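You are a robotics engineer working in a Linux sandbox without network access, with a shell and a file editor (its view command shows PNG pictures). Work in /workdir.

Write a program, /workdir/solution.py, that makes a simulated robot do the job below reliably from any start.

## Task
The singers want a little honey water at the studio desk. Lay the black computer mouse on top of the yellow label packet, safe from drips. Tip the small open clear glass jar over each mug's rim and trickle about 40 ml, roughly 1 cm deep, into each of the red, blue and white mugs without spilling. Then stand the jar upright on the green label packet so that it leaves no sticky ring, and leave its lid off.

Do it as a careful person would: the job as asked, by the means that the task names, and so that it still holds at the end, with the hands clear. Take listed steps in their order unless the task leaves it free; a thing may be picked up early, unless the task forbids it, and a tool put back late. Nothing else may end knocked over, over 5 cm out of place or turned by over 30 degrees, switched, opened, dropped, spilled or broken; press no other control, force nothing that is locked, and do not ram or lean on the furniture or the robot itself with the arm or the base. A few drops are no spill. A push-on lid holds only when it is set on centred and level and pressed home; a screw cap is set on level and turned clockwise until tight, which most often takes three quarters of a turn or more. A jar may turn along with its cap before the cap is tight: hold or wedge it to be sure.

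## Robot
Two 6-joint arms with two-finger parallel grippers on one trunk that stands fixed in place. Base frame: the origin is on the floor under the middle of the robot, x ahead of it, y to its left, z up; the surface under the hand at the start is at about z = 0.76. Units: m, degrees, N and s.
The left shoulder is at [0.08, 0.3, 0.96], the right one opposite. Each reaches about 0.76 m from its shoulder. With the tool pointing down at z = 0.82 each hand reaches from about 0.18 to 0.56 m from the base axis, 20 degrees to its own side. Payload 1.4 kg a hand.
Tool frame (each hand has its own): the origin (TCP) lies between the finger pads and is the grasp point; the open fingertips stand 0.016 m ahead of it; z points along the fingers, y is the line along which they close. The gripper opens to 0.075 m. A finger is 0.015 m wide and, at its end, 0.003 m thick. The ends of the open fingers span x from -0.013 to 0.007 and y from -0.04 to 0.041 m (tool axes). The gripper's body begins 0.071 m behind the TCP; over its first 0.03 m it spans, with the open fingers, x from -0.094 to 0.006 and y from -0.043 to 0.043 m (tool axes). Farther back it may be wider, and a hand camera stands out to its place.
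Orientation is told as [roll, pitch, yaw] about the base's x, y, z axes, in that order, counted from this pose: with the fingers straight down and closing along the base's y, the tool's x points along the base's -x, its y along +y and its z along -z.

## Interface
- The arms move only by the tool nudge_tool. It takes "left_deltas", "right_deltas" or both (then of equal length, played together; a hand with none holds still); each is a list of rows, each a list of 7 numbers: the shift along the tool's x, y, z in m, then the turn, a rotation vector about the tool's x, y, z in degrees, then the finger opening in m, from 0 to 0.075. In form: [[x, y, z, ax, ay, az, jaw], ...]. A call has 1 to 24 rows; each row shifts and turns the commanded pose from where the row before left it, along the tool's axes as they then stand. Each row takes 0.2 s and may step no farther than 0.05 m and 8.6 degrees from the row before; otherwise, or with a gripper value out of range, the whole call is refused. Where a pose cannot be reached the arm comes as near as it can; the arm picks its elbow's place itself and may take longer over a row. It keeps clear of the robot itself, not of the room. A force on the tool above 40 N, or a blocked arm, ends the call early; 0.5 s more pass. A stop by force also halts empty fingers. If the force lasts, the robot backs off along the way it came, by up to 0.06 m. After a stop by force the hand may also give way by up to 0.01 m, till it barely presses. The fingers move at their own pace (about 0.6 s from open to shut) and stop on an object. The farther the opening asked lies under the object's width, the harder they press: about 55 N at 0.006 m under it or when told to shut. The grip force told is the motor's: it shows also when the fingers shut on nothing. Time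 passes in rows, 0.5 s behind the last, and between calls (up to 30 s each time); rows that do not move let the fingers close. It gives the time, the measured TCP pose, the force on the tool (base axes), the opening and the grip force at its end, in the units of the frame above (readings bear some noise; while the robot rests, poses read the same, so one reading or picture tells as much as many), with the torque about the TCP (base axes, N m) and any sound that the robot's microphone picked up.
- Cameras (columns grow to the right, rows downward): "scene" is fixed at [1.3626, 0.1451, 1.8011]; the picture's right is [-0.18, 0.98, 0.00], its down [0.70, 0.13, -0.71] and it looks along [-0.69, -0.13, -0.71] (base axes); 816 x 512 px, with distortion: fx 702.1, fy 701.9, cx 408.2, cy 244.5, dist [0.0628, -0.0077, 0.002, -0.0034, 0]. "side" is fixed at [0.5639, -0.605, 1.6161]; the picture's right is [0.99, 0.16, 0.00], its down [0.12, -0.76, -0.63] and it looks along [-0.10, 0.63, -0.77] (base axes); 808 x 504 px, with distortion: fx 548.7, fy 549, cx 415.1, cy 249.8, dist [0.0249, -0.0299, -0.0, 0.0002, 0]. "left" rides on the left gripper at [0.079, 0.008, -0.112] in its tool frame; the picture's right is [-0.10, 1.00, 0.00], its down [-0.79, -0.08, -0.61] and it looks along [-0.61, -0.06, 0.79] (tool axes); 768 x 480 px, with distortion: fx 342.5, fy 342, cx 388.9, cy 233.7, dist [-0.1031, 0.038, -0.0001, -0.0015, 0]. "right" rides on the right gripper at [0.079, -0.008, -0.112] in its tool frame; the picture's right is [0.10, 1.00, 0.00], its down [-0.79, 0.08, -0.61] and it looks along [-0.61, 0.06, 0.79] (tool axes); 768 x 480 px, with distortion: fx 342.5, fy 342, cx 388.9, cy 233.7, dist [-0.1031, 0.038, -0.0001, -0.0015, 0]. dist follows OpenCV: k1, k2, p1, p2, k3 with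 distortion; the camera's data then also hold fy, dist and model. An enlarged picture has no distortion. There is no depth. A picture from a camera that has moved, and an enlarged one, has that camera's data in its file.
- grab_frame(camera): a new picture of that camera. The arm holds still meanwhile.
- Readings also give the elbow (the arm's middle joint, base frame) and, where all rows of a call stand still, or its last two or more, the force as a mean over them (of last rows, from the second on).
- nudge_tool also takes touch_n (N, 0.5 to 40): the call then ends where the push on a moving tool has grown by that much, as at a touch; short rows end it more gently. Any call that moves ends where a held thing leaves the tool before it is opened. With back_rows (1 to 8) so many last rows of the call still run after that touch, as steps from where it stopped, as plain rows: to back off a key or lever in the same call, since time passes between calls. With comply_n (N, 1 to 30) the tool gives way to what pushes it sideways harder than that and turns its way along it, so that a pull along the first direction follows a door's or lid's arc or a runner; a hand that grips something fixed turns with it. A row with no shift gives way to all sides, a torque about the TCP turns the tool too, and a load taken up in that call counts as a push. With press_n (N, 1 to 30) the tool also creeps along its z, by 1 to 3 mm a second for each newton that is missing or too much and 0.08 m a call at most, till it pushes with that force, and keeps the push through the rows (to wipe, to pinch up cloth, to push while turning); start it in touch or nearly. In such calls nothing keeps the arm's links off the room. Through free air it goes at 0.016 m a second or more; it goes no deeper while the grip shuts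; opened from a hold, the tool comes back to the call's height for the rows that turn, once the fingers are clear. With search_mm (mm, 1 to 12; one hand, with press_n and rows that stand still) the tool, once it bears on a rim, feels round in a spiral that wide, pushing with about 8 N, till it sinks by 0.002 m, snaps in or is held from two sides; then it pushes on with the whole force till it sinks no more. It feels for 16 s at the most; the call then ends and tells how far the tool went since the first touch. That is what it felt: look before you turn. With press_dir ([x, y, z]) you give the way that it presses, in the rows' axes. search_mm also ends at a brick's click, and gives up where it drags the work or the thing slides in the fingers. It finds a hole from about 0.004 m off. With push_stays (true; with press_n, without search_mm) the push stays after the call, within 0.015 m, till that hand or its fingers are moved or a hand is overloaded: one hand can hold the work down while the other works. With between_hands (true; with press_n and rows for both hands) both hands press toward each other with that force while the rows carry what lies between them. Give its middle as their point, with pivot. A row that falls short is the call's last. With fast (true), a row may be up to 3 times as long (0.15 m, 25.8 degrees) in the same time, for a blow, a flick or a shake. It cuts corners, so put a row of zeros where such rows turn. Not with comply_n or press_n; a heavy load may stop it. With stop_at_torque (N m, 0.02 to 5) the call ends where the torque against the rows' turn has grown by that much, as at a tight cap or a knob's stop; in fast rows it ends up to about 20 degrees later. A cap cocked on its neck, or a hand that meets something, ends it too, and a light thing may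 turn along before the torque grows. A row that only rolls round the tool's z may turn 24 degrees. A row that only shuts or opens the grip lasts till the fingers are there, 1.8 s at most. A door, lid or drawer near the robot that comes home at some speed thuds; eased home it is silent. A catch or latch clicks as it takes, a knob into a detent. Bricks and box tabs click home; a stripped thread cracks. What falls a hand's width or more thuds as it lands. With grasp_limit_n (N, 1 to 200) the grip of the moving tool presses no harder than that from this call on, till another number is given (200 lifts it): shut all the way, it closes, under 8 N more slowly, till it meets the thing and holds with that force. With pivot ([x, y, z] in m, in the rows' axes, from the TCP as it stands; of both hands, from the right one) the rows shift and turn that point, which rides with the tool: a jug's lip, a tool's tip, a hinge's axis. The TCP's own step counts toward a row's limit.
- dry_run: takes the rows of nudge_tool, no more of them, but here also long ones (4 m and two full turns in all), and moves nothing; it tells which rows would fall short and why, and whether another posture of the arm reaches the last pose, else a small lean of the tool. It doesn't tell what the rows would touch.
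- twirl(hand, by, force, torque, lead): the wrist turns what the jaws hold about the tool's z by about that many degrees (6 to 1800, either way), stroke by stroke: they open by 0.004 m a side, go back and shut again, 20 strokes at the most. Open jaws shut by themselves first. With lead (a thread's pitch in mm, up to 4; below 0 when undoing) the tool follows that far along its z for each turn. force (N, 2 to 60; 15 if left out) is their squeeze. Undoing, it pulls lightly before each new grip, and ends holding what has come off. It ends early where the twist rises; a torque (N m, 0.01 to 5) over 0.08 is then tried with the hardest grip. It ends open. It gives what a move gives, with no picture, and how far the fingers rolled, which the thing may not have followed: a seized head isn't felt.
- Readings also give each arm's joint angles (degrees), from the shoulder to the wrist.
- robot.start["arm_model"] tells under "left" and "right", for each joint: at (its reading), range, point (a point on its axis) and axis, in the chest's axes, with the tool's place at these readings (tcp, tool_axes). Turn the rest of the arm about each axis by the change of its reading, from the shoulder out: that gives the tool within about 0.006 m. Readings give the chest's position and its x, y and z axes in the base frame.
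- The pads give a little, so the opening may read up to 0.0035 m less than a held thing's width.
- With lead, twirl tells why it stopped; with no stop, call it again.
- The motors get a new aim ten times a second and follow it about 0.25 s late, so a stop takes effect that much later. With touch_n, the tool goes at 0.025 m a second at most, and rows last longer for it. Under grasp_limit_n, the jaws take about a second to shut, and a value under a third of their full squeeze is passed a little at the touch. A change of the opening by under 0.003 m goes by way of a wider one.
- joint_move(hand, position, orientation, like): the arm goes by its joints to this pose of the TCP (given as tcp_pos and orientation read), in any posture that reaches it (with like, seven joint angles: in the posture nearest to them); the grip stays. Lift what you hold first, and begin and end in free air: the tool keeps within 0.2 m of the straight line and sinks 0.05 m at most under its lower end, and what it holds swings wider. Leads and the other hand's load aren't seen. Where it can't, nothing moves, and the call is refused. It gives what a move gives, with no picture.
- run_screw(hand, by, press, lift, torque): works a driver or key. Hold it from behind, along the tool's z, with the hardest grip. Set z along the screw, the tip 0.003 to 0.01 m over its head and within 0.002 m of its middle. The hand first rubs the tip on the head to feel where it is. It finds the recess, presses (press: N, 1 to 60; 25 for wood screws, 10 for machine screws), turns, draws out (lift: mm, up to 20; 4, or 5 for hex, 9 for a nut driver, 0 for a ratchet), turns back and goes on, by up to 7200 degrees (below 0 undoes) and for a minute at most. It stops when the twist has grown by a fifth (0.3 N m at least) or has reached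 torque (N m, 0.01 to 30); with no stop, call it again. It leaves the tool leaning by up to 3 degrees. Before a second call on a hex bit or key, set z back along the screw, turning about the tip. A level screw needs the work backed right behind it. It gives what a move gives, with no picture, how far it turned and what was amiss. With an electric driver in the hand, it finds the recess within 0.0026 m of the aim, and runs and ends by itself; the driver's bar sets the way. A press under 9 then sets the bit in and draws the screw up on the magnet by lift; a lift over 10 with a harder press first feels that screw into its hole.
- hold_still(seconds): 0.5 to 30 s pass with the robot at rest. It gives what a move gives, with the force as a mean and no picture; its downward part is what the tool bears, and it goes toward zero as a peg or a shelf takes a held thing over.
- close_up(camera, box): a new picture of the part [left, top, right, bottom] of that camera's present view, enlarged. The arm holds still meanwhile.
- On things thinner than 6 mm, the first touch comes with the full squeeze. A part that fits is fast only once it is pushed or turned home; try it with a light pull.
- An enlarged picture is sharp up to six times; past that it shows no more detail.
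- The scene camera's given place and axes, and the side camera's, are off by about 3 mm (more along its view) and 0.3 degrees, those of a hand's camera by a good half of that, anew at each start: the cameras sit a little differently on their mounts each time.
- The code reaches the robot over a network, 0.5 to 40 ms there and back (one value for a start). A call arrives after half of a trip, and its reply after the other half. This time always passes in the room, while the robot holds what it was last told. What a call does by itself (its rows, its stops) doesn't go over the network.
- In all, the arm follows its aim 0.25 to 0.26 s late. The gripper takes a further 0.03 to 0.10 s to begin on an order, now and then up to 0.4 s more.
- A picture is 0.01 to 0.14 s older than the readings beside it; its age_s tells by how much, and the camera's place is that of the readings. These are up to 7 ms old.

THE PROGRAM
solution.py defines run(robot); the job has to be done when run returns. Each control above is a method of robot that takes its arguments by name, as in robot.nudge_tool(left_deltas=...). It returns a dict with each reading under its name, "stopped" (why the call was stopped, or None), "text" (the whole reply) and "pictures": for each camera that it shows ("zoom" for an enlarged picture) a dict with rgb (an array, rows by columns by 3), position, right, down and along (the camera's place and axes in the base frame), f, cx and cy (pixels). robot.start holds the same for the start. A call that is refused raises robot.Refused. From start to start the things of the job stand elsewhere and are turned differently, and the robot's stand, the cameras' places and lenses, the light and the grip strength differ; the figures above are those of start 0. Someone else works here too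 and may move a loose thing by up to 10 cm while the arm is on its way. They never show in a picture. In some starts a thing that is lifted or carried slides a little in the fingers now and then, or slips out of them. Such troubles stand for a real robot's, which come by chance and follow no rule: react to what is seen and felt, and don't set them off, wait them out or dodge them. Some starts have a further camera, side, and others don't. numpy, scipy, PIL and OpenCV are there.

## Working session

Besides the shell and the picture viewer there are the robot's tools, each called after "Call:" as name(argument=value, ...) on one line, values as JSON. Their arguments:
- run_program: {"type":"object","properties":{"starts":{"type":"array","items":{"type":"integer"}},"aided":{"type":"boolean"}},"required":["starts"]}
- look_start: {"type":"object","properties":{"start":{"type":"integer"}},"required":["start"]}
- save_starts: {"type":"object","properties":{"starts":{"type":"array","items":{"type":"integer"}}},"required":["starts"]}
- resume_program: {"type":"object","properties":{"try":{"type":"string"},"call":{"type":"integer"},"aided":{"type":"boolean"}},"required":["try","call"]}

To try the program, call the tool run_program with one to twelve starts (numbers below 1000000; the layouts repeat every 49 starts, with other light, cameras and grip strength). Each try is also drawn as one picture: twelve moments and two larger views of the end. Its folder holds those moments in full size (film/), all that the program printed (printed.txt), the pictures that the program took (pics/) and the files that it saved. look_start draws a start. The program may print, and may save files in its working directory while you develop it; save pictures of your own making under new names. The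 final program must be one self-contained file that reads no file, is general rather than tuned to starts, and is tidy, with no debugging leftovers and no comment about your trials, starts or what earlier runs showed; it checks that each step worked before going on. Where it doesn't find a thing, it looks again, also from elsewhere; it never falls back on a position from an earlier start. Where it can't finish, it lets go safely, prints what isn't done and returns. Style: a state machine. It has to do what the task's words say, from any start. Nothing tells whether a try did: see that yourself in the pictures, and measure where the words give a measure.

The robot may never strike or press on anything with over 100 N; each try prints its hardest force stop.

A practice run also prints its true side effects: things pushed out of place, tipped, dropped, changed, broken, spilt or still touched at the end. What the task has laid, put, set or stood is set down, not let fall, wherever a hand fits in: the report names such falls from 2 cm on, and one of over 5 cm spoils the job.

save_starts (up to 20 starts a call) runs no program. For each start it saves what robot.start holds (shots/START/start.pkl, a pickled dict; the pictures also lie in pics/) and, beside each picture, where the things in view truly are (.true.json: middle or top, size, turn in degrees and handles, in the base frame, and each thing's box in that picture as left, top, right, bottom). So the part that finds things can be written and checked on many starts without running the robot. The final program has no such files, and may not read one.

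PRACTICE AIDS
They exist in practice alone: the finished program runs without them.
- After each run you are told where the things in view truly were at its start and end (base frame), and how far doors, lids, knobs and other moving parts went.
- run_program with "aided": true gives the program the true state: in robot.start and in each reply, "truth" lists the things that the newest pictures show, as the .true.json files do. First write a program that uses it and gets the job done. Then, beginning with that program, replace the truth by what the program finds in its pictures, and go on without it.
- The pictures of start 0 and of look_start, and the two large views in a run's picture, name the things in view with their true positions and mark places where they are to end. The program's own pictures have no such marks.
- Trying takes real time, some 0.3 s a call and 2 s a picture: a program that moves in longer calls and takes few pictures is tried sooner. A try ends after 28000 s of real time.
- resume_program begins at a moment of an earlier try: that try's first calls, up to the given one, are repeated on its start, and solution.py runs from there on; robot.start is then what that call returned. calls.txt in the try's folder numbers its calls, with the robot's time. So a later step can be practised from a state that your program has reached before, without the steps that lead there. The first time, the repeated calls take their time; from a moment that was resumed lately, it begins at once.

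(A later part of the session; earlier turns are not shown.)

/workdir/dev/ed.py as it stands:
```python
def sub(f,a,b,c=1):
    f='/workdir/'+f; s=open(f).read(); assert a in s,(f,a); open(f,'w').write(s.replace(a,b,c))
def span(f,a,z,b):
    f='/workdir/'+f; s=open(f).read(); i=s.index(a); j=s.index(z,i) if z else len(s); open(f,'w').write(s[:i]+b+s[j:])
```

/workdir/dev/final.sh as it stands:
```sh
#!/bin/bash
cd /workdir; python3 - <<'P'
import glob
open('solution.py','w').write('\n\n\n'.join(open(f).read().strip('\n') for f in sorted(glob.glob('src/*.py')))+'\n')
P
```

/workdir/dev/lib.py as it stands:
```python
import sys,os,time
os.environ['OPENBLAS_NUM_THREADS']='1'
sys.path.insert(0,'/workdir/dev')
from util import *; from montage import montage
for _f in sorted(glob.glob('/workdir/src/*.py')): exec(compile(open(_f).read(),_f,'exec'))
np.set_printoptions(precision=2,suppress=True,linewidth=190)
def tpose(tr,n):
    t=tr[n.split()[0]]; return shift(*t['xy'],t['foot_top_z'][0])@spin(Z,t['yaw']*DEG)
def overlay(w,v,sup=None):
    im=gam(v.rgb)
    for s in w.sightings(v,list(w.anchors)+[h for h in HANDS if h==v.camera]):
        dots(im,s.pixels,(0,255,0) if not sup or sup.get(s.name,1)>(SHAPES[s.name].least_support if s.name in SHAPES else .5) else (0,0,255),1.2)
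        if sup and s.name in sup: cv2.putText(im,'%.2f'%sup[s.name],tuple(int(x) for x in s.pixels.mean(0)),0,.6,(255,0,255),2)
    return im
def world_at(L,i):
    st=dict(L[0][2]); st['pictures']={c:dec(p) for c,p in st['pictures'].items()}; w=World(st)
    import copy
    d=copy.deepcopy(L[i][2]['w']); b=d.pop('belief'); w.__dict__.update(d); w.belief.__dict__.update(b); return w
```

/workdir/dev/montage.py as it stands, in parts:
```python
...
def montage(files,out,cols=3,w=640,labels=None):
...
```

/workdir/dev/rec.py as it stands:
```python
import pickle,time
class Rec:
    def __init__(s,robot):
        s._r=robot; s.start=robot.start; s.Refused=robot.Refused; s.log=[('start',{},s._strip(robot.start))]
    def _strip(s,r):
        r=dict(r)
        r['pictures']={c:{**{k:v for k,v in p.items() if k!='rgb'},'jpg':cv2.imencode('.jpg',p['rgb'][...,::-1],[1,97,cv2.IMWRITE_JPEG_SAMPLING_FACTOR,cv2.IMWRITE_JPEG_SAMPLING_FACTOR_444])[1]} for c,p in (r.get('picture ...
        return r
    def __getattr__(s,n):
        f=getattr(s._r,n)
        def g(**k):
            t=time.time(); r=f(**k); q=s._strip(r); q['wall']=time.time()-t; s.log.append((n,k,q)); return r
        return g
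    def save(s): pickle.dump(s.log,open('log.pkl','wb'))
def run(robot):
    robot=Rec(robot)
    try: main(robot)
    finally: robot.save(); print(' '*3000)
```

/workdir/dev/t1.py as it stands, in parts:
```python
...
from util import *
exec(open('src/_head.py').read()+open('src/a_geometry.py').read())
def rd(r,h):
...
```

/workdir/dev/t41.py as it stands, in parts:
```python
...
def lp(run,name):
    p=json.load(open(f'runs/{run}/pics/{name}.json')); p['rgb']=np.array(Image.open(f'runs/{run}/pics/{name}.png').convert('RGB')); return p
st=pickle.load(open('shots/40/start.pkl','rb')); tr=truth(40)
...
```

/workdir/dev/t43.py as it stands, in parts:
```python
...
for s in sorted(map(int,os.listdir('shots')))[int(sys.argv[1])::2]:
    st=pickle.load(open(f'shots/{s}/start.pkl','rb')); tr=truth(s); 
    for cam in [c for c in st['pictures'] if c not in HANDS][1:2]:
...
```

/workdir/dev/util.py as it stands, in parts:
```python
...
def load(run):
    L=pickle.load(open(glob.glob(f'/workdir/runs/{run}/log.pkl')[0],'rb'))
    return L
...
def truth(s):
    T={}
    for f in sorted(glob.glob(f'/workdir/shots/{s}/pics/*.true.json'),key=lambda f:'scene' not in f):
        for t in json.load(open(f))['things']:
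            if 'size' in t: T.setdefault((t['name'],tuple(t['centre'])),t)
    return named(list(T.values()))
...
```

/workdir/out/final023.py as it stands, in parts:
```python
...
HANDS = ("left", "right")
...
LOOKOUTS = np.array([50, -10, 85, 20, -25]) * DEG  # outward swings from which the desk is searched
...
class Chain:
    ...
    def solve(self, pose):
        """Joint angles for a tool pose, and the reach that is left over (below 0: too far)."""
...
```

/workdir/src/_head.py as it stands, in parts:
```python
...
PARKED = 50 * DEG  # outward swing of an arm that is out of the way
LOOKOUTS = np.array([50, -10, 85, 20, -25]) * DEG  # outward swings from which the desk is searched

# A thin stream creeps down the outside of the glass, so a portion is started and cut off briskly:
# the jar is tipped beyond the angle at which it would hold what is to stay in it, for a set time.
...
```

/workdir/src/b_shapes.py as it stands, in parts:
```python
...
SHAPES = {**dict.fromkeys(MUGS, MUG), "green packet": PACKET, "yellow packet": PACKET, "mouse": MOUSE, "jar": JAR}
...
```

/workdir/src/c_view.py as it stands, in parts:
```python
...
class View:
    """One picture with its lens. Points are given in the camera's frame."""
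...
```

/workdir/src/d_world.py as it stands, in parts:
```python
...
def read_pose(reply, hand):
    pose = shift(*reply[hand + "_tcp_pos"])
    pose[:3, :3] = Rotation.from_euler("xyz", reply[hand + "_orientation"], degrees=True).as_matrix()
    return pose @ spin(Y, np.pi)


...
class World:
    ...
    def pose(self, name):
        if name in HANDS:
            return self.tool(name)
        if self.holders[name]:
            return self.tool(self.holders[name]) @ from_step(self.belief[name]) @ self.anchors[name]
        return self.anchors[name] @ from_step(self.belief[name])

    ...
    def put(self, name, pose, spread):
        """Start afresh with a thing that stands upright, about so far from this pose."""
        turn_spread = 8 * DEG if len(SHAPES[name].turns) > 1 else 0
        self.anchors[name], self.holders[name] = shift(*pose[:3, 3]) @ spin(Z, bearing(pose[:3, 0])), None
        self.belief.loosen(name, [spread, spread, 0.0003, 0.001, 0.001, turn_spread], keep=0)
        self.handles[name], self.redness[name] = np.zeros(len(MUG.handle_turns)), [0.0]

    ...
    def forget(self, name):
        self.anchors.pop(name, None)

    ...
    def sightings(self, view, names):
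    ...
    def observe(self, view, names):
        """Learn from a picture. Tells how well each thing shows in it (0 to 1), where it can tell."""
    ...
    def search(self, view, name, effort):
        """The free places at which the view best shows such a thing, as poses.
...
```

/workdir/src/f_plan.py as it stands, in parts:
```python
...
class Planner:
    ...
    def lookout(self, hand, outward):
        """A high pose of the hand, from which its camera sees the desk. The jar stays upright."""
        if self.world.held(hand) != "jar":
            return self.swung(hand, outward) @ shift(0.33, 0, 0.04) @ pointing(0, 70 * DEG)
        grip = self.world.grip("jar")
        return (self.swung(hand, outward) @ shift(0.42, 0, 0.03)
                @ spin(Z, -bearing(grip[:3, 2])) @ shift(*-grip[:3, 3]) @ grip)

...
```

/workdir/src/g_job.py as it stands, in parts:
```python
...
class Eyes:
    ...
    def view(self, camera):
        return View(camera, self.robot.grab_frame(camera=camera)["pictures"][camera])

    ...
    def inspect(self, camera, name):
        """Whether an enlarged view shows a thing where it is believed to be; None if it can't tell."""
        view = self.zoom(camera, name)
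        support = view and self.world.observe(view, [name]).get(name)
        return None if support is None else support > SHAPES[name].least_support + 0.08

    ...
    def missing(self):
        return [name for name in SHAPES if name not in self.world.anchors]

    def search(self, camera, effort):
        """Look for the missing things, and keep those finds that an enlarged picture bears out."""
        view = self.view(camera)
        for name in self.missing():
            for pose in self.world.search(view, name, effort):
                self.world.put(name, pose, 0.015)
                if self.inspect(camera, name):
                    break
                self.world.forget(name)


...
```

```bash
cd /workdir && cat src/e_arm.py && ls -d runs/*start8 runs/*start1037 runs/*start988 && ls runs/028_start988/pics | grep png | sed -n 30,62p | tr '\n' ' ' && cat dev/montage.py && cat dev/j1.py
```

```text
# ----------------------------------------------------------------------------------------------
# Moving an arm
# ----------------------------------------------------------------------------------------------

class Setback(Exception):
    """A step didn't work."""


class Arm:
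    """Takes the true tool along given poses, making up for joint errors, sag and friction."""

    def __init__(self, robot, world, hand):
        self.robot, self.world, self.hand = robot, world, hand
        self.chain = world.chains[hand]
        self.command, self.doubt = world.joints[hand].copy(), 0.5  # the joints' aim, which the robot doesn't tell
        self.jaw = OPEN

    def sag(self, joints):
        return self.world.torques(self.hand, joints) / STIFFNESS

    def friction(self, joints):
        return FRICTION + LOAD_FRICTION * np.abs(self.world.torques(self.hand, joints))

    def lead(self):
        """How far the command is ahead of each joint, apart from the sag."""
        joints = self.world.joints[self.hand]
        return self.command + self.sag(joints) - joints

    def reckon(self, sense):
        """Correct the notion of the command by how far the joints trail it after a move in this sense."""
        lead = told = self.lead()
        friction = self.friction(self.command)
        lead = lead - BEND * (lead[2] - np.clip(lead[2], -2.2 * friction[2], 2.2 * friction[2]))
        lead = lead + self.doubt * np.abs(sense) * (1.12 * sense * friction - lead)
        self.command = self.command + np.clip(lead, -3 * friction, 3 * friction) - told
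        self.doubt = max(0.2, 0.7 * self.doubt)

    def follow(self, poses, weight=None):
        """Play one row for each pose, while the weight borne changes to the given one."""
        world, hand = self.world, self.hand
        begin = reached = world.joints[hand]
        lead, sense = self.lead(), np.zeros(6)
        aims = [self.chain.tool(self.command)]
        weights = np.linspace(world.weights[hand], world.weights[hand] if weight is None else weight, len(poses) + 1)
        for joints, borne in zip(self.chain.solve(np.array(poses))[0], weights[1:]):
            world.weights[hand] = borne
            goal = joints - world.joint_errors(hand, joints)
            moving = np.abs(goal - reached) > 0.08 * DEG
            sense, reached = np.where(moving, np.sign(goal - reached), sense), np.where(moving, goal, reached)
            lead = lead + sense * np.clip(self.friction(goal) - sense * lead, 0, 1.5 * FRICTION)
            aim = self.chain.confine(goal + lead - self.sag(goal))
            pose = self.chain.tool(aim)
            aims.extend(between(aims[-1], pose, apart(aims[-1], pose, 0.049, 8.5 * DEG)))
        rows = [[*(to_step(inverse(a) @ b) / np.repeat([1, DEG], 3)).tolist(), self.jaw]
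                for a, b in zip(aims, aims[1:] + aims[-1:])]
        for first in range(0, len(rows), 24):
            reply = self.robot.nudge_tool(**{hand + "_deltas": rows[first:first + 24]})
            world.take_readings(reply)
            if reply["stopped"]:
                world.weights[hand] *= world.openings[hand] > LEAST_HOLD
                self.command, self.doubt = world.joints[hand] - self.sag(world.joints[hand]), 1.0
                raise Setback(reply["stopped"])
        self.command = aim
        self.reckon(sense * (np.abs(world.joints[hand] - begin) > 0.15 * DEG))

    def slide(self, goal, pace=0.012):
        """Go straight, by so many metres a row."""
        tool = self.world.tool(self.hand)
        self.follow(between(tool, goal, max(3, apart(tool, goal, pace, 5 * DEG))))

    def travel(self, goal):
        tool = self.world.tool(self.hand)
        way = np.array([tool, *self.chain.sweep(tool, goal, apart(tool, goal, 0.025, 6 * DEG))])
        self.follow([*way[1:-1], *between(way[-2], goal, 3)])

    def stay(self, weight=None):
        """Hold the pose while the fingers move, or a load is taken up or given over."""
        self.follow([self.world.tool(self.hand)] * 3, weight)

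runs/005_start8
runs/012_start8
runs/018_start8
runs/019_start1037
runs/028_start988
064_right.png 065_zoom.png 066_zoom.png 067_scene.png 068_side.png 074_right.png 075_right.png 077_right.png 080_right.png 082_right.png 084_right.png 087_right.png 089_right.png 099_right.png 101_left.png 102_zoom.png 103_scene.png 104_zoom.png 105_zoom.png 106_zoom.png 107_scene.png 108_side.png 112_right.png 113_zoom.png 114_zoom.png 117_right.png 119_left.png 120_zoom.png 122_scene.png 123_zoom.png 124_zoom.png 125_zoom.png 126_zoom.png import sys,cv2,numpy as np
def montage(files,out,cols=3,w=640,labels=None):
    ims=[]
    for i,f in enumerate(files):
        im=cv2.imread(f) if isinstance(f,str) else f
        if im is None: im=np.zeros((400,640,3),np.uint8)
        h=int(round(w*0.625))
        s=min(w/im.shape[1],h/im.shape[0])
        r=cv2.resize(im,None,fx=s,fy=s,interpolation=cv2.INTER_AREA if s<1 else cv2.INTER_CUBIC)[:h,:w]
        c=np.zeros((h,w,3),np.uint8); c[:r.shape[0],:r.shape[1]]=r
        t=labels[i] if labels else (f[-30:] if isinstance(f,str) else str(i))
        cv2.putText(c,str(t),(4,16),0,0.5,(0,255,255),1)
        ims.append(c)
    while len(ims)%cols: ims.append(np.zeros_like(ims[0]))
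    cv2.imwrite(out,np.vstack([np.hstack(ims[i:i+cols]) for i in range(0,len(ims),cols)]))
if __name__=='__main__':
    montage(sys.argv[4:],sys.argv[1],int(sys.argv[2]),int(sys.argv[3]))
import copy
DROP=2
AB=dict(zip(SHAPES,'1 2 3 g y m j'.split()))
def main(robot):
    np.set_printoptions(precision=1,suppress=True,linewidth=190)
    if DROP and int(abs(robot.start['pictures']['scene']['position'][0])*1e4)%DROP==0:
        robot.start=dict(robot.start); robot.start['pictures']={c:p for c,p in robot.start['pictures'].items() if c!='side'}; robot.log[0][2]['pictures'].pop('side',0); print('NO SIDE')
    job=Job(robot); w=job.world; N=lambda:len(robot.log)-1
    def snap(): robot.log[-1][2].setdefault('w',copy.deepcopy({k:(v.__dict__ if k=='belief' else v) for k,v in w.__dict__.items() if k not in('lenses','chains') and not callable(v)}))
    def wrap_(o,n,after=None,before=None):
        f=getattr(o,n)
        def g(*a,**k):
            if before: before(*a,**k)
            r=f(*a,**k)
            if after: after(r,*a,**k)
            return r
        setattr(o,n,g)
    def err():
        o=''
        for n,t in(('jar','honey jar'),('mouse','computer mouse')):
            if n in w.anchors and w.holders[n]:
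                o+=' lean %.1f'%(lean_of(w.pose(n))/DEG)
                for x in robot.log[-1][2].get('truth') or []:
                    if x['name']==t: o+=f" true {x['tilt']} {(carry(w.pose(n),np.array([[0,0,SHAPES[n].height/2]]))[0]-x['centre'])*1000}"
        return o
    for s in 'rise survey decide take pour set_down recover give_up'.split():
        wrap_(job,s,before=lambda s=s:print('==',s,N(),job.hand,job.name,job.round))
    def obs(r,v,names):
        print(' ',N(),robot.log[-1][0][0],v.camera[:2],' '.join(f'{AB[k]}:{x*100:.0f}' for k,x in r.items()),err())
    wrap_(w,'observe',obs,lambda *a:snap())
    def g(n): G=w.grip(n); return f'{G[:3,3]*1000} dip {np.arcsin(-G[2,2])/DEG:.1f}'
    wrap_(w,'follow_slide',lambda r,v:print(' ',N(),'slide',v.camera,r,g('jar'),err()),lambda *a:snap())
    wrap_(w,'search',lambda r,v,n,c:print(' ',N(),'search',v.camera,AB[n],[(int(s*100),*[int(x*1000) for x in p[:3,3]]) for s,p in r]),lambda *a:snap())
    for h,a in job.arms.items():
        def rep(_,poses,weight=None,h=h):
            r=robot.log[-1][2]; e=to_step(inverse(poses[-1])@w.tool(h))
            print(N(),h[0].upper(),r['time'],(poses[-1][:3,3]*1000).astype(int),'e',(w.tool(h)-poses[-1])[:3,3]*1000,'%.1f'%(np.linalg.norm(e[3:])/DEG),'o%.1f'%(r[h+'_opening']*1000),'F%.0f'%np.linalg.norm(r[h+'_ft_force']),r.get('sound') or '')
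        wrap_(a,'follow',rep)
    wrap_(job.planner,'plan_mouse',lambda r,*a:print('plan mouse %.1f'%r[0],r[1],r[2] is not None and np.arcsin([-r[2][2,2],r[2][2,1],r[2][1,1]])/DEG))
    wrap_(job.planner,'plan_jar',lambda r,*a:print('plan jar %.1f'%r[0],r[1],round(r[2][2,3]*1000),r[3],r[4]))
    done=[]
    def mugs(tag):
        if tag in done: return
        done.append(tag)
        for c in w.fixed:
            for col in SERVING_ORDER:
                if len(w.anchors)==7 and job.eyes.zoom(c,w.mug(col)): snap(); robot.log[-1][2]['mug']=(tag,col)
    wrap_(job,'decide',before=lambda:mugs('before'))
    job.run(); print({k:round(float(v)) for k,v in job.served.items()}); mugs('after')
```

```bash
cd /workdir && python3 - <<'E'
import sys; sys.path.insert(0,'dev')
from montage import montage; import cv2,numpy as np
fs=[f'runs/028_start988/pics/{n}.png' for n in ['082_right','087_right','089_right','104_zoom','105_zoom','106_zoom','112_right','113_zoom','114_zoom']]
montage([(255*(cv2.imread(f)/255.)**.7).astype(np.uint8) for f in fs],'out/m1.png',3,520,[f[-13:] for f in fs])
E
grep -n "plan jar" -A32 runs/019_start1037/printed.txt | cut -c1-150 | head -50; echo; grep -n "plan jar" -A32 runs/018_start8/printed.txt | cut -c1-150 | head -36
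```

```text
69:plan jar 0.7 right 46 3 True
70-== take 60 right jar ['red', 'blue', 'white']
71-61 L 94.4 [ 272  552 1000] e [-1.4 -0.  -0.4] 0.5 o74.9 F3 
72-63 R 100.7 [ 313  -88 1000] e [1.2 2.6 0.5] 0.5 o74.9 F2 
73-  64 g ri g:95 2:81 1:98 j:88 m:98 3:86 
74-66 R 104.8 [333 -78 924] e [-1.7  0.4  1.1] 0.4 o74.9 F3 
75-  67 g ri 3:74 g:98 j:78 m:88 
76-68 R 107.2 [331 -78 873] e [ 2.1 -1.1  1.4] 0.9 o74.9 F2 
77-  69 g ri g:95 3:81 j:76 y:78 1:94 m:90 
78-70 R 109.9 [333 -78 827] e [-0.7 -0.  -0.2] 0.4 o74.9 F3 
79-  71 g ri g:81 j:78 3:67 
80-72 R 112.0 [347 -64 817] e [ 0.3 -0.3 -0.1] 0.2 o74.9 F3 
81-  73 g ri g:76 j:66 1:68 
82-  74 c sc g:99 
83-75 R 115.4 [359 -49 805] e [-0.5 -0.5 -1.9] 0.6 o74.9 F4 
84-  76 g ri g:95 3:73 j:79 y:91 
85-77 R 117.5 [359 -49 805] e [ 0.3 -0.2  0.6] 0.2 o74.9 F4 
86-  78 g ri g:96 3:75 j:83 y:82 
87-79 R 119.8 [358 -48 805] e [0.3 0.2 0.1] 0.0 o68.3 F0 
88-80 R 121.1 [358 -48 805] e [ 0.9 -0.2  1.5] 0.3 o68.3 F4 
89-81 R 125.1 [359 -48 930] e [ 0.9  0.3 -1.4] 1.1 o68.3 F7 
90-  83 slide scene False [-2.6 -2.9 45.7] dip 29.2  lean 1.2 true 1 [2.9 4.4 4.8]
91-  83 slide right False [-2.6 -2.9 45.7] dip 29.2  lean 1.2 true 1 [2.9 4.4 4.8]
92-  83 g sc j:86  lean 0.9 true 1 [1.5 1.4 0.5]
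93-== decide 83 right jar ['red', 'blue', 'white']
94-== pour 83 right jar ['red', 'blue', 'white']
95-84 R 131.1 [627  92 930] e [1.5 4.2 1.9] 1.2 o67.9 F12 
96-  85 g ri 3:100  lean 1.8 true 0 [-0.6  2.1 -1.1]
97-  87 slide scene False [-2.4 -2.7 46.1] dip 29.6  lean 1.8 true 0 [-0.6  2.1 -1.1]
98-  87 slide right False [-2.4 -2.7 46.1] dip 29.6  lean 1.8 true 0 [-0.6  2.1 -1.1]
99-  87 g sc j:86  lean 1.2 true 0 [ 0.6  2.4 -2. ]
100-88 R 135.5 [615 107 932] e [ 0.5 -2.4 -3. ] 0.8 o67.9 F2 
101-  89 g ri 3:86  lean 25.7 true 26 [ 1.2  2.7 -0.3]

100:plan jar 0.8 right 46 3 True
101-== take 84 right jar ['red', 'blue', 'white']
102-85 L 122.6 [272 552 999] e [ 0.2 -0.4 -0.6] 0.2 o74.9 F4 
103-87 R 128.9 [312 -87 999] e [ 5.   2.9 -1. ] 1.0 o74.9 F2 
104-  88 g ri g:90 2:89 1:99 3:88 j:89 m:82 y:82 
105-90 R 132.5 [328 -70 924] e [ 1.9 -1.1  2.4] 0.2 o74.9 F3 
106-  91 g ri 3:85 g:99 2:90 1:97 j:86 m:80 
107-92 R 135.1 [330 -70 873] e [-2.3 -1.3 -0.8] 0.2 o74.9 F3 
108-  93 g ri g:96 3:97 j:87 1:83 y:90 m:68 
109-94 R 137.6 [327 -70 827] e [-0.7 -1.4  0.5] 0.1 o74.9 F3 
110-  95 g ri g:89 j:84 1:64 y:84 
111-96 R 139.6 [344 -59 817] e [ 1.5 -0.4  0.8] 0.4 o74.9 F4 
112-  97 g ri g:50 j:87 1:69 3:65 
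113-  98 c sc g:100 
114-99 R 142.1 [359 -47 805] e [ 0.8  0.3 -0.1] 0.4 o74.9 F3 
115-  100 g ri g:94 j:74 1:76 y:81 
116-101 R 144.4 [360 -46 806] e [ 0.2 -0.4 -0.3] 0.2 o68.3 F4 
117-102 R 145.7 [360 -47 806] e [1.1 0.3 1.2] 0.1 o68.3 F4 
118-TAKE: stopped in row 17 (right hand): the held thing left the tool; the commanded pose is now the measured one
119-== recover 103 right jar ['red', 'blue', 'white']
120-104 R 151.2 [372 -37 948] e [0.2 0.  0.4] 0.1 o74.9 F1 
121-105 R 152.5 [372 -37 948] e [0. 0. 0.] 0.0 o74.9 F1 
122-== survey 105 right jar ['red', 'blue', 'white']
123-107 R 158.8 [ 272 -552  999] e [-1.4  0.9 -0.8] 0.5 o74.9 F5 
124-  108 g ri  
125-109 L 160.2 [272 552 999] e [0.7 1.5 0.4] 0.5 o74.9 F4 
126-  110 g le  
127-  111 c sc m:33 
128-  112 search scene m [(72, 394, 128, 760), (45, 274, -115, 760), (44, 274, -19, 760)]
129-  113 c sc m:86 
130-  113 search scene j [(33, 630, -323, 760), (28, 554, 412, 760), (27, 394, 36, 760)]
131-  114 c sc j:48 
132-  115 c sc j:28 
```

View /workdir/out/m1.png

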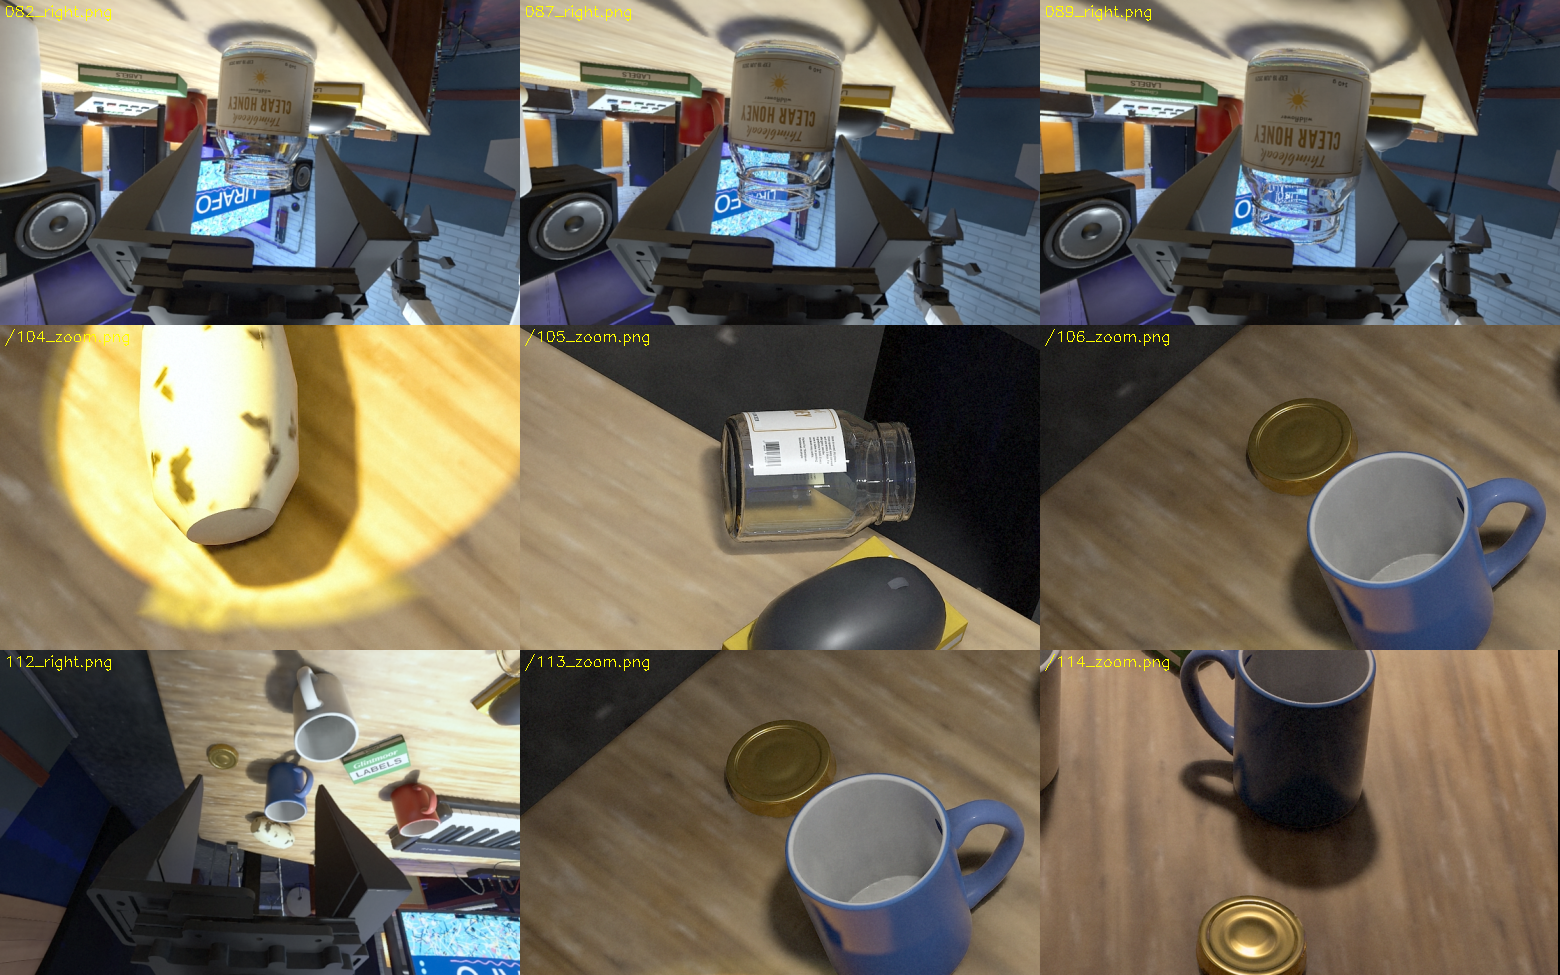

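```bash
cd /workdir && cat dev/mk.sh && cat > dev/j9.py <<'E'
def main(robot):
    np.set_printoptions(precision=3,suppress=True,linewidth=190)
    r=robot.start
    def show(r): print(r['time'],r['right_tcp_pos'],r['right_orientation'],r['right_opening'],r['right_grasp_force'],r['right_ft_force'],r['right_joint angles'],r.get('sound'),r.get('stopped'))
    show(r)
    up=read_pose(r,'right')[:3,:3].T@[0,0,.008]
    for k in range(8):
        r=robot.nudge_tool(right_deltas=[[*up.tolist(),0,0,0,0.0]]*2); show(r)
        if r['stopped']: break
    robot.grab_frame(camera='right'); robot.grab_frame(camera='scene')
E
dev/mk.sh dev/j9.py; sed -n 1,20p runs/013_start22/printed.txt | cut -c1-160
```

```text
#!/bin/bash
cd /workdir; LC_ALL=C; cat src/*.py dev/rec.py "$@" > solution.py; python3 -c "import ast;ast.parse(open('solution.py').read())"
0 103.1 [0.5438, 0.1156, 0.8263] 0.0693 54.5 [-0.1, 0.0, -6.9] [([0.548, 0.118, 0.808], 0)] None
1 103.9 [0.5412, 0.1161, 0.8288] 0.0693 53.9 [3.1, -0.4, -7.6] [([0.545, 0.119, 0.81], 1)] None
2 104.6 [0.5413, 0.1165, 0.8367] 0.0693 54.3 [5.4, -0.5, -8.6] [([0.545, 0.12, 0.818], 2)] None
3 105.3 [0.5428, 0.1153, 0.853] 0.0711 0.1 [0.3, 0.9, -4.1] [([0.541, 0.116, 0.808], 0)] None
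4 106.9 [0.5463, 0.1133, 0.8683] 0.0514 53.8 [2.2, -0.2, -0.5] [([0.541, 0.119, 0.809], 2)] None
5 107.8 [0.543, 0.1155, 0.8692] 0.0514 53.9 [1.0, -1.0, -3.5] [([0.536, 0.121, 0.809], 3)] None
6 108.5 [0.5394, 0.1165, 0.8695] 0.0514 54.3 [4.6, -1.9, -3.7] [([0.531, 0.122, 0.81], 4)] None
7 109.3 [0.5373, 0.1171, 0.8741] 0.0514 54.3 [3.2, -1.5, -8.2] [([0.529, 0.123, 0.815], 5)] None
8 110.0 [0.5358, 0.1177, 0.881] 0.0514 53.7 [0.8, -0.6, -7.8] [([0.527, 0.123, 0.822], 5)] None
9 110.7 [0.535, 0.1179, 0.8891] 0.0514 53.8 [0.4, -0.3, -6.6] [([0.526, 0.124, 0.83], 5)] None
10 111.4 [0.5345, 0.1174, 0.8957] 0.0514 53.5 [0.1, -0.8, -6.5] [([0.526, 0.124, 0.836], 5)] None
11 112.2 [0.5349, 0.1173, 0.9043] 0.0514 54.0 [0.6, -1.4, -6.8] [([0.526, 0.124, 0.845], 5)] None
12 112.9 [0.5378, 0.1156, 0.9275] 0.0525 0.1 [-0.7, 0.8, -3.4] [([0.549, 0.154, 0.816], 40)] None
13 114.0 [0.5463, 0.1148, 0.9506] 0.0 40.9 [-0.5, 0.7, -0.2] [([0.566, 0.174, 0.795], 90)] stopped in row 1 (left hand): the held thing left the tool; the comma
                                                                                                                                                                
```

Call:
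resume_program(try="028_start988", call=76)

```text
start 988: the program ran to its end; ended at 131 s after 9 calls; force stops 0; side effects: honey jar tipped; spilled 153 ml or g; honey jar was dropped, not set down; something was spilt; picture: runs/029_start988/film.png
truly, at the start (base frame, m): computer mouse middle [0.587, 0.245, 0.777], turned 4.0 degrees; label packet middle [0.382, 0.079, 0.77], turned -16.0 degrees; honey jar middle [0.361, -0.05, 0.808], turned -33.0 degrees; mug middle [0.634, 0.067, 0.807], turned -170.0 degrees; mug middle [0.62, -0.215, 0.807], turned 154.0 degrees; mug middle [0.442, -0.216, 0.807], turned -145.0 degrees; label packet middle [0.562, -0.06, 0.77], turned 132.0 degrees; enter key middle [0.476, 0.444, 0.779], slid to -0.0 (shut 0.0, open 0.002); lid middle [0.6, -0.35, 0.767], turned -90.0 degrees; space key middle [0.443, 0.591, 0.779], slid to -0.0 (shut 0.0, open 0.002); computer keyboard middle [0.485, 0.58, 0.772], turned -90.0 degrees; keyboard d five key middle [0.704, 0.337, 0.8], turned to -0.0 degrees (shut 0.0, open 2.0); keyboard g five key middle [0.704, 0.262, 0.8], turned to -0.0 degrees (shut 0.0, open 2.0); keyboard a five key middle [0.704, 0.237, 0.8], turned to -0.0 degrees (shut 0.0, open 2.0); keyboard e five key middle [0.713, 0.31, 0.8], turned to -0.0 degrees (shut 0.0, open 2.0); keyboard f five key middle [0.713, 0.289, 0.8], turned to -0.0 degrees (shut 0.0, open 2.0)
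truly, at the end (base frame, m): computer mouse middle [0.388, 0.079, 0.797], turned 56.0 degrees; label packet middle [0.391, 0.087, 0.77], turned -33.0 degrees; honey jar middle [0.382, 0.019, 0.06], turned -108.0 degrees; mug middle [0.634, 0.067, 0.807], turned -170.0 degrees; mug middle [0.62, -0.215, 0.807], turned 154.0 degrees; mug middle [0.442, -0.216, 0.807], turned -145.0 degrees; label packet middle [0.562, -0.06, 0.77], turned 132.0 degrees; space key middle [0.443, 0.591, 0.779], slid to -0.0 (shut 0.0, open 0.002); computer keyboard middle [0.485, 0.58, 0.772], turned -90.0 degrees; enter key middle [0.476, 0.444, 0.779], slid to -0.0 (shut 0.0, open 0.002); lid middle [0.6, -0.35, 0.767], turned -90.0 degrees; keyboard c six key middle [0.718, 0.187, 0.8], turned to -0.0 degrees (shut 0.0, open 2.0)
truly, parts that move: enter key slides from 0 (shut) to 2 (open) mm: -0 at the start, -0 to -0 on the way, -0 at the end; space key slides from 0 (shut) to 2 (open) mm: -0 at the start, -0 to -0 on the way, -0 at the end; keyboard d five key turns from 0 (shut) to 2 (open) degrees: -0 at the start, -0 to -0 on the way, -0 at the end; keyboard g five key turns from 0 (shut) to 2 (open) degrees: -0 at the start, -0 to -0 on the way, -0 at the end; keyboard a five key turns from 0 (shut) to 2 (open) degrees: -0 at the start, -0 to -0 on the way, -0 at the end; keyboard e five key turns from 0 (shut) to 2 (open) degrees: -0 at the start, -0 to -0 on the way, -0 at the end; keyboard f five key turns from 0 (shut) to 2 (open) degrees: -0 at the start, -0 to -0 on the way, -0 at the end; keyboard b five key turns from 0 (shut) to 2 (open) degrees: -0 at the start, -0 to -0 on the way, -0 at the end
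```

```bash
cd /workdir && cut -c1-230 runs/029_start988/printed.txt | grep -v '^ *$' | head -12; dev/final.sh
```

```text
123.3 [0.354, -0.0427, 0.8272] [4.2, -65.0, 44.7] 0.068 52.9 [-0.5, -0.7, -1.8] [36.7, 20.4, 0.0, 154.5, -59.4, 78.6, -3.4] None None
124.2 [0.352, -0.0434, 0.8361] [4.5, -64.4, 44.4] 0.068 53.5 [1.7, 0.1, -9.5] [36.9, 16.8, 0.0, 154.4, -55.2, 78.8, -3.3] None None
125.2 [0.3509, -0.0438, 0.853] [4.4, -64.8, 44.5] 0.068 52.5 [1.8, 0.4, -8.3] [37.0, 11.7, 0.0, 154.2, -50.3, 78.8, -3.3] None None
126.1 [0.3477, -0.0469, 0.8646] [4.7, -64.0, 44.2] 0.068 52.9 [1.2, 0.8, -9.2] [36.8, 7.1, 0.0, 154.0, -44.6, 78.7, -3.3] None None
127.0 [0.3474, -0.0465, 0.8818] [4.7, -64.1, 44.2] 0.068 52.9 [1.4, 0.1, -8.5] [37.0, 2.4, 0.0, 152.8, -38.9, 78.8, -3.2] None None
128.0 [0.3462, -0.0477, 0.8965] [4.5, -64.1, 44.4] 0.068 53.6 [3.1, 2.3, -8.0] [36.9, -1.6, 0.0, 151.6, -33.7, 78.8, -3.3] None None
128.9 [0.3467, -0.0478, 0.9128] [4.6, -64.1, 44.2] 0.068 52.9 [0.3, 0.4, -6.6] [36.8, -5.1, 0.0, 149.8, -28.3, 78.8, -3.3] None None
130.9 [0.3544, -0.0412, 0.952] [3.4, -68.5, 45.6] 0.0 39.4 [-0.1, -0.5, 0.3] [36.8, -9.5, 0.0, 146.7, -25.3, 78.4, -3.3] None stopped in row 2 (right hand): the held thing left the tool; the commanded pose is now the measured one
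```

Call:
save_starts(starts=[988,48])

```text
shots/988: start.pkl, pics/000_scene.true.json, pics/000_right.true.json, pics/000_left.true.json, pics/000_side.true.json
shots/48: start.pkl, pics/000_scene.true.json, pics/000_right.true.json, pics/000_left.true.json, pics/000_side.true.json
```

```bash
cd /workdir && cat > dev/t44.py <<'E'
from lib import *
from PIL import Image
K=dict(zip(SHAPES,['red','blue','white','green','yellow','mouse','jar']))
def lp(run,name):
    p=json.load(open(f'runs/{run}/pics/{name}.json')); p['rgb']=np.array(Image.open(f'runs/{run}/pics/{name}.png').convert('RGB')); return p
def setup(s,skip=()):
    st=pickle.load(open(f'shots/{s}/start.pkl','rb')); tr=truth(s); w=World(st); pl=Planner(w)
    for h in HANDS: w.joints[h]=w.chains[h].solve(pl.lookout(h,LOOKOUTS[0]))[0]
    for n in SHAPES:
        if n not in skip:
            w.put(n,tpose(tr,K[n]),.002)
    return w,tr
if __name__=='__main__':
    w,tr=setup(988,['jar'])
    v=View('scene',lp('028_start988','103_scene'))
    F=w.search(v,'jar',0)
    for p,z in zip(F,['104','105','106']):
        w.put('jar',p,.015); s0=[s.share for s in w.sightings(v,['jar'])]
        sup=w.observe(View('scene',lp('028_start988',z+'_zoom')),['jar'])
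        print(p[:2,3],s0,sup,[s.share for s in w.sightings(v,['jar'])],w.pose('jar')[:2,3])
    low=[]
    for s in range(49):
        w,tr=setup(s)
        sh={c:{x.name:x.share for x in w.sightings(w.lenses[c],list(SHAPES))} for c in w.cameras}
        for n in SHAPES:
            if sh['scene'].get(n,0)<.8: print(s,K[n],{c[:2]:round(sh[c].get(n,0),2) for c in sh})
E
python3 dev/t44.py | sed 's/np.float64//g'
```

```text
[ 0.87 -0.16] [(1.0)] {'jar': 0.4583333333333333} [(1.0)] [ 0.87 -0.16]
[0.34 0.01] [(1.0)] {'jar': 0.4083333333333333} [(1.0)] [0.34 0.01]
[ 0.66 -0.16] [(0.9583333333333334)] {} [(0.9583333333333334)] [ 0.66 -0.16]
5 yellow {'sc': (0.76), 'ri': 0, 'le': 0, 'si': (1.0)}
9 mouse {'sc': (0.75), 'ri': 0, 'le': 0, 'si': (1.0)}
12 red {'sc': 0, 'ri': 0, 'le': (1.0), 'si': (1.0)}
12 green {'sc': 0, 'ri': 0, 'le': 0, 'si': (1.0)}
12 yellow {'sc': (0.2), 'ri': 0, 'le': 0, 'si': (0.97)}
12 mouse {'sc': (0.78), 'ri': 0, 'le': (0.61), 'si': (1.0)}
34 mouse {'sc': (0.78), 'ri': 0, 'le': 0, 'si': (1.0)}
36 green {'sc': (0.79), 'ri': 0, 'le': 0, 'si': (0.77)}
```

```bash
cd /workdir && cat > dev/t45.py <<'E'
from t44 import *
w,tr=setup(988,['jar'])
v=View('scene',lp('028_start988','103_scene'))
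F=w.search(v,'jar',1); print([p[:2,3] for p in F])
ims=[]
for z in ['106','113']:
  for p in F:
    if np.linalg.norm(p[:2,3]-[.63,-.32])>.05: continue
    w,tr=setup(988,['jar'])
    w.put('jar',p,.015); s0=[s.share for s in w.sightings(v,['jar'])]
    vz=View('scene',lp('028_start988',z+'_zoom'))
    sup=w.observe(vz,['jar'])
    print(p[:2,3],s0,sup,[s.share for s in w.sightings(v,['jar'])],w.pose('jar')[:2,3]); ims.append(overlay(w,vz,sup))
montage(ims,'out/m1.png',2,640)
E
python3 dev/t45.py | sed 's/np.float64//g'; sed -n 82,130p runs/028_start988/calls.txt | tr '\n' ';'; ls runs/028_start988/pics | grep png | sed -n 55,100p | tr '\n' ' '
```

```text
[array([ 0.87, -0.16]), array([0.34, 0.01]), array([ 0.66, -0.16]), array([ 0.63, -0.29]), array([ 0.51, -0.26]), array([0.45, 0.09])]
[ 0.63 -0.29] [(0.6583333333333333)] {'jar': 0.7073170731707317} [(0.675)] [ 0.62 -0.29]
[ 0.63 -0.29] [(0.6583333333333333)] {'jar': 0.5952380952380952} [(0.6833333333333333)] [ 0.62 -0.29]
82 136.8 s grab_frame;83 138.2 s nudge_tool;84 138.2 s grab_frame;85 138.3 s close_up;86 138.5 s grab_frame;87 139.3 s close_up;88 139.5 s close_up;89 139.7 s close_up;90 139.9 s grab_frame;91 139.9 s grab_frame;92 144.9 s nudge_tool;93 148.6 s nudge_tool;94 148.6 s grab_frame;95 149.3 s close_up;96 149.5 s close_up;97 151.0 s nudge_tool;98 154.9 s nudge_tool;99 154.9 s grab_frame;100 156.3 s nudge_tool;101 156.4 s grab_frame;102 156.5 s close_up;103 156.6 s grab_frame;104 157.5 s close_up;105 157.6 s close_up;106 157.8 s close_up;107 158.0 s close_up;108 158.1 s grab_frame;109 159.2 s close_up;110 159.4 s close_up;111 159.6 s close_up;112 159.7 s close_up;113 159.9 s grab_frame;114 160.3 s close_up;115 160.5 s close_up;116 160.8 s close_up;117 161.0 s close_up;118 161.2 s grab_frame;119 161.5 s close_up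;120 161.8 s close_up;121 162.0 s close_up;122 162.2 s close_up;123 166.8 s nudge_tool;124 166.8 s grab_frame;125 171.7 s nudge_tool;126 171.8 s grab_frame;127 172.4 s grab_frame;128 173.3 s close_up;129 173.5 s close_up;130 173.7 s close_up;117_right.png 119_left.png 120_zoom.png 122_scene.png 123_zoom.png 124_zoom.png 125_zoom.png 126_zoom.png 127_side.png 128_zoom.png 129_zoom.png 130_zoom.png 131_zoom.png 132_left.png 133_zoom.png 134_zoom.png 135_zoom.png 136_zoom.png 137_right.png 138_zoom.png 139_zoom.png 140_zoom.png 141_zoom.png 144_right.png 146_left.png 147_scene.png 148_zoom.png 149_zoom.png 150_zoom.png 151_zoom.png 152_zoom.png 153_zoom.png 154_side.png 155_zoom.png 156_zoom.png 157_zoom.png 158_zoom.png 159_zoom.png 160_zoom.png 161_left.png 162_zoom.png 163_zoom.png 164_zoom.png 165_zoom.png 166_zoom.png 167_zoom.png 
```

View /workdir/out/m1.png

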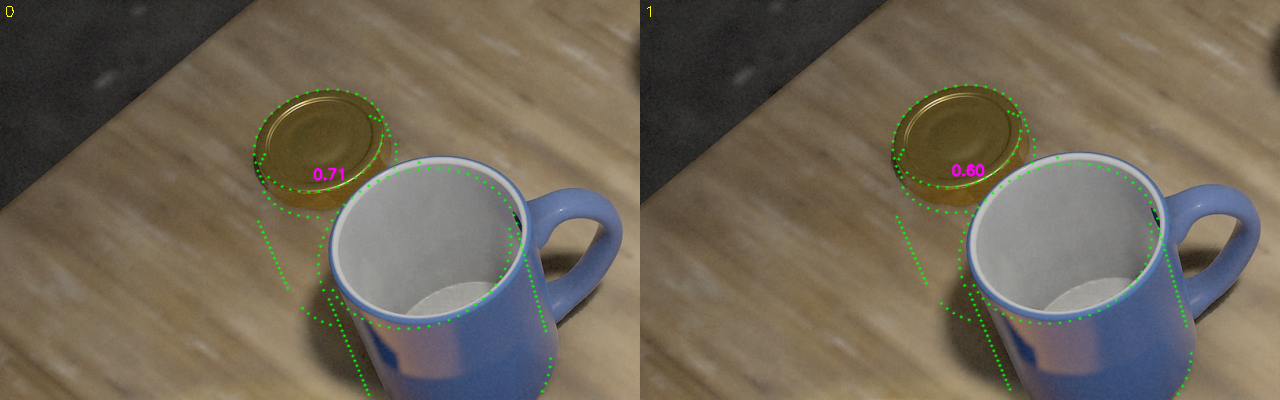

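```bash
cd /workdir/dev && python3 - <<'E'
from ed import *
sub('src/_head.py','''outward swings from which the desk is searched
''','''outward swings from which the desk is searched
LEAST_IN_VIEW = (0.8, 0.74, 0.7, 0.5, 0.3)  # share of its outline that a find has to show, lookout by lookout
''')
span('src/g_job.py','''        view = self.view(camera)
        for name in self.missing():''','''

# ------''','''        world, view = self.world, self.view(camera)
        for name in self.missing():
            for pose in world.search(view, name, effort):
                world.put(name, pose, 0.015)
                seen = world.sightings(view, [name]) if self.inspect(camera, name) else []
                if any(sighting.share > LEAST_IN_VIEW[effort] for sighting in seen):
                    break
                world.forget(name)
''')
sub('dev/j1.py',"[(int(s*100),*[int(x*1000) for x in p[:3,3]]) for s,p in r]","c,[tuple(int(x*1000) for x in p[:2,3]) for p in r]")
sub('dev/j1.py',"DROP=2","DROP=1")
E
cd .. && sed -n '/def search/,/^# The job/p' src/g_job.py; awk 'length>120{print FILENAME": "FNR}' src/*.py; cat dev/v20.py; python3 dev/v20.py 028_start{48,1021,1027,1020,1025,995,983,1004,1011,992,1000}; dev/mk.sh dev/j1.py
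```

```text
    def search(self, camera, effort):
        """Look for the missing things, and keep those finds that an enlarged picture bears out."""
        world, view = self.world, self.view(camera)
        for name in self.missing():
            for pose in world.search(view, name, effort):
                world.put(name, pose, 0.015)
                seen = world.sightings(view, [name]) if self.inspect(camera, name) else []
                if any(sighting.share > LEAST_IN_VIEW[effort] for sighting in seen):
                    break
                world.forget(name)


# ----------------------------------------------------------------------------------------------
# The job
# amounts in runs without a log: jar level before/after each pour (hand camera)
from lib import *
from v13 import unroll
st=pickle.load(open('/workdir/shots/0/start.pkl','rb'))
def one(run):
    F=sorted(glob.glob(f'/workdir/runs/{run}/pics/*.png')); tiles=[]; want=True
    for a,f in zip(F,F[1:]):
        h=f.split('_')[-1][:-4]
        if h not in HANDS or 'zoom' not in a: continue
        p=json.load(open(f[:-3]+'json')); w=World(st); R=np.array([p['right'],p['down'],p['along']]).T@w.mounts[h][:3,:3].T; dip=np.arcsin(-R[2,2])
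        if abs(R[2,1])>.5: want=True; continue
        if not want or dip>46*DEG or p['position'][2]<.87: continue
        p['rgb']=cv2.imread(f)[...,::-1]; v=View(h,p); best=(-1,)
        for z in np.arange(.038,.064,.004):
            w=World(st); w.openings[h]=.068; w.attach('jar',h,inverse(shift(z=z)@pointing(0,dip)@shift(z=-.004))); w.belief.loosen('jar',IN_GRIP*np.repeat([.003,0],3))
            s=w.refine(v,['jar'],w.belief.mean.copy(),w.belief.cov).get('jar',0)
            if s>best[0]: best=(s,inverse(w.eye(h))@w.pose('jar'))
        t=unroll(v,best[1],W=90); cv2.putText(t,run[9:]+':'+f.split('/')[-1][:3],(2,10),0,.36,(0,255,255)); tiles.append(t); want=False
    tiles=tiles[:1]+tiles[1:][-3:]; tiles+=[np.zeros((264,90,3),np.uint8)]*(4-len(tiles)); row=np.hstack([np.zeros((264,22,3),np.uint8)]+[t[:264] for t in tiles])
    for k in range(10,65,10): cv2.putText(row,str(k),(2,(65-k)*4+4),0,.4,(0,255,0))
    return row
rows=[one(r) for r in sys.argv[1:]]
while len(rows)%4: rows.append(np.zeros_like(rows[0]))
cv2.imwrite('/workdir/out/m1.png',np.vstack([np.hstack(rows[k:k+4]) for k in range(0,len(rows),4)]))
```

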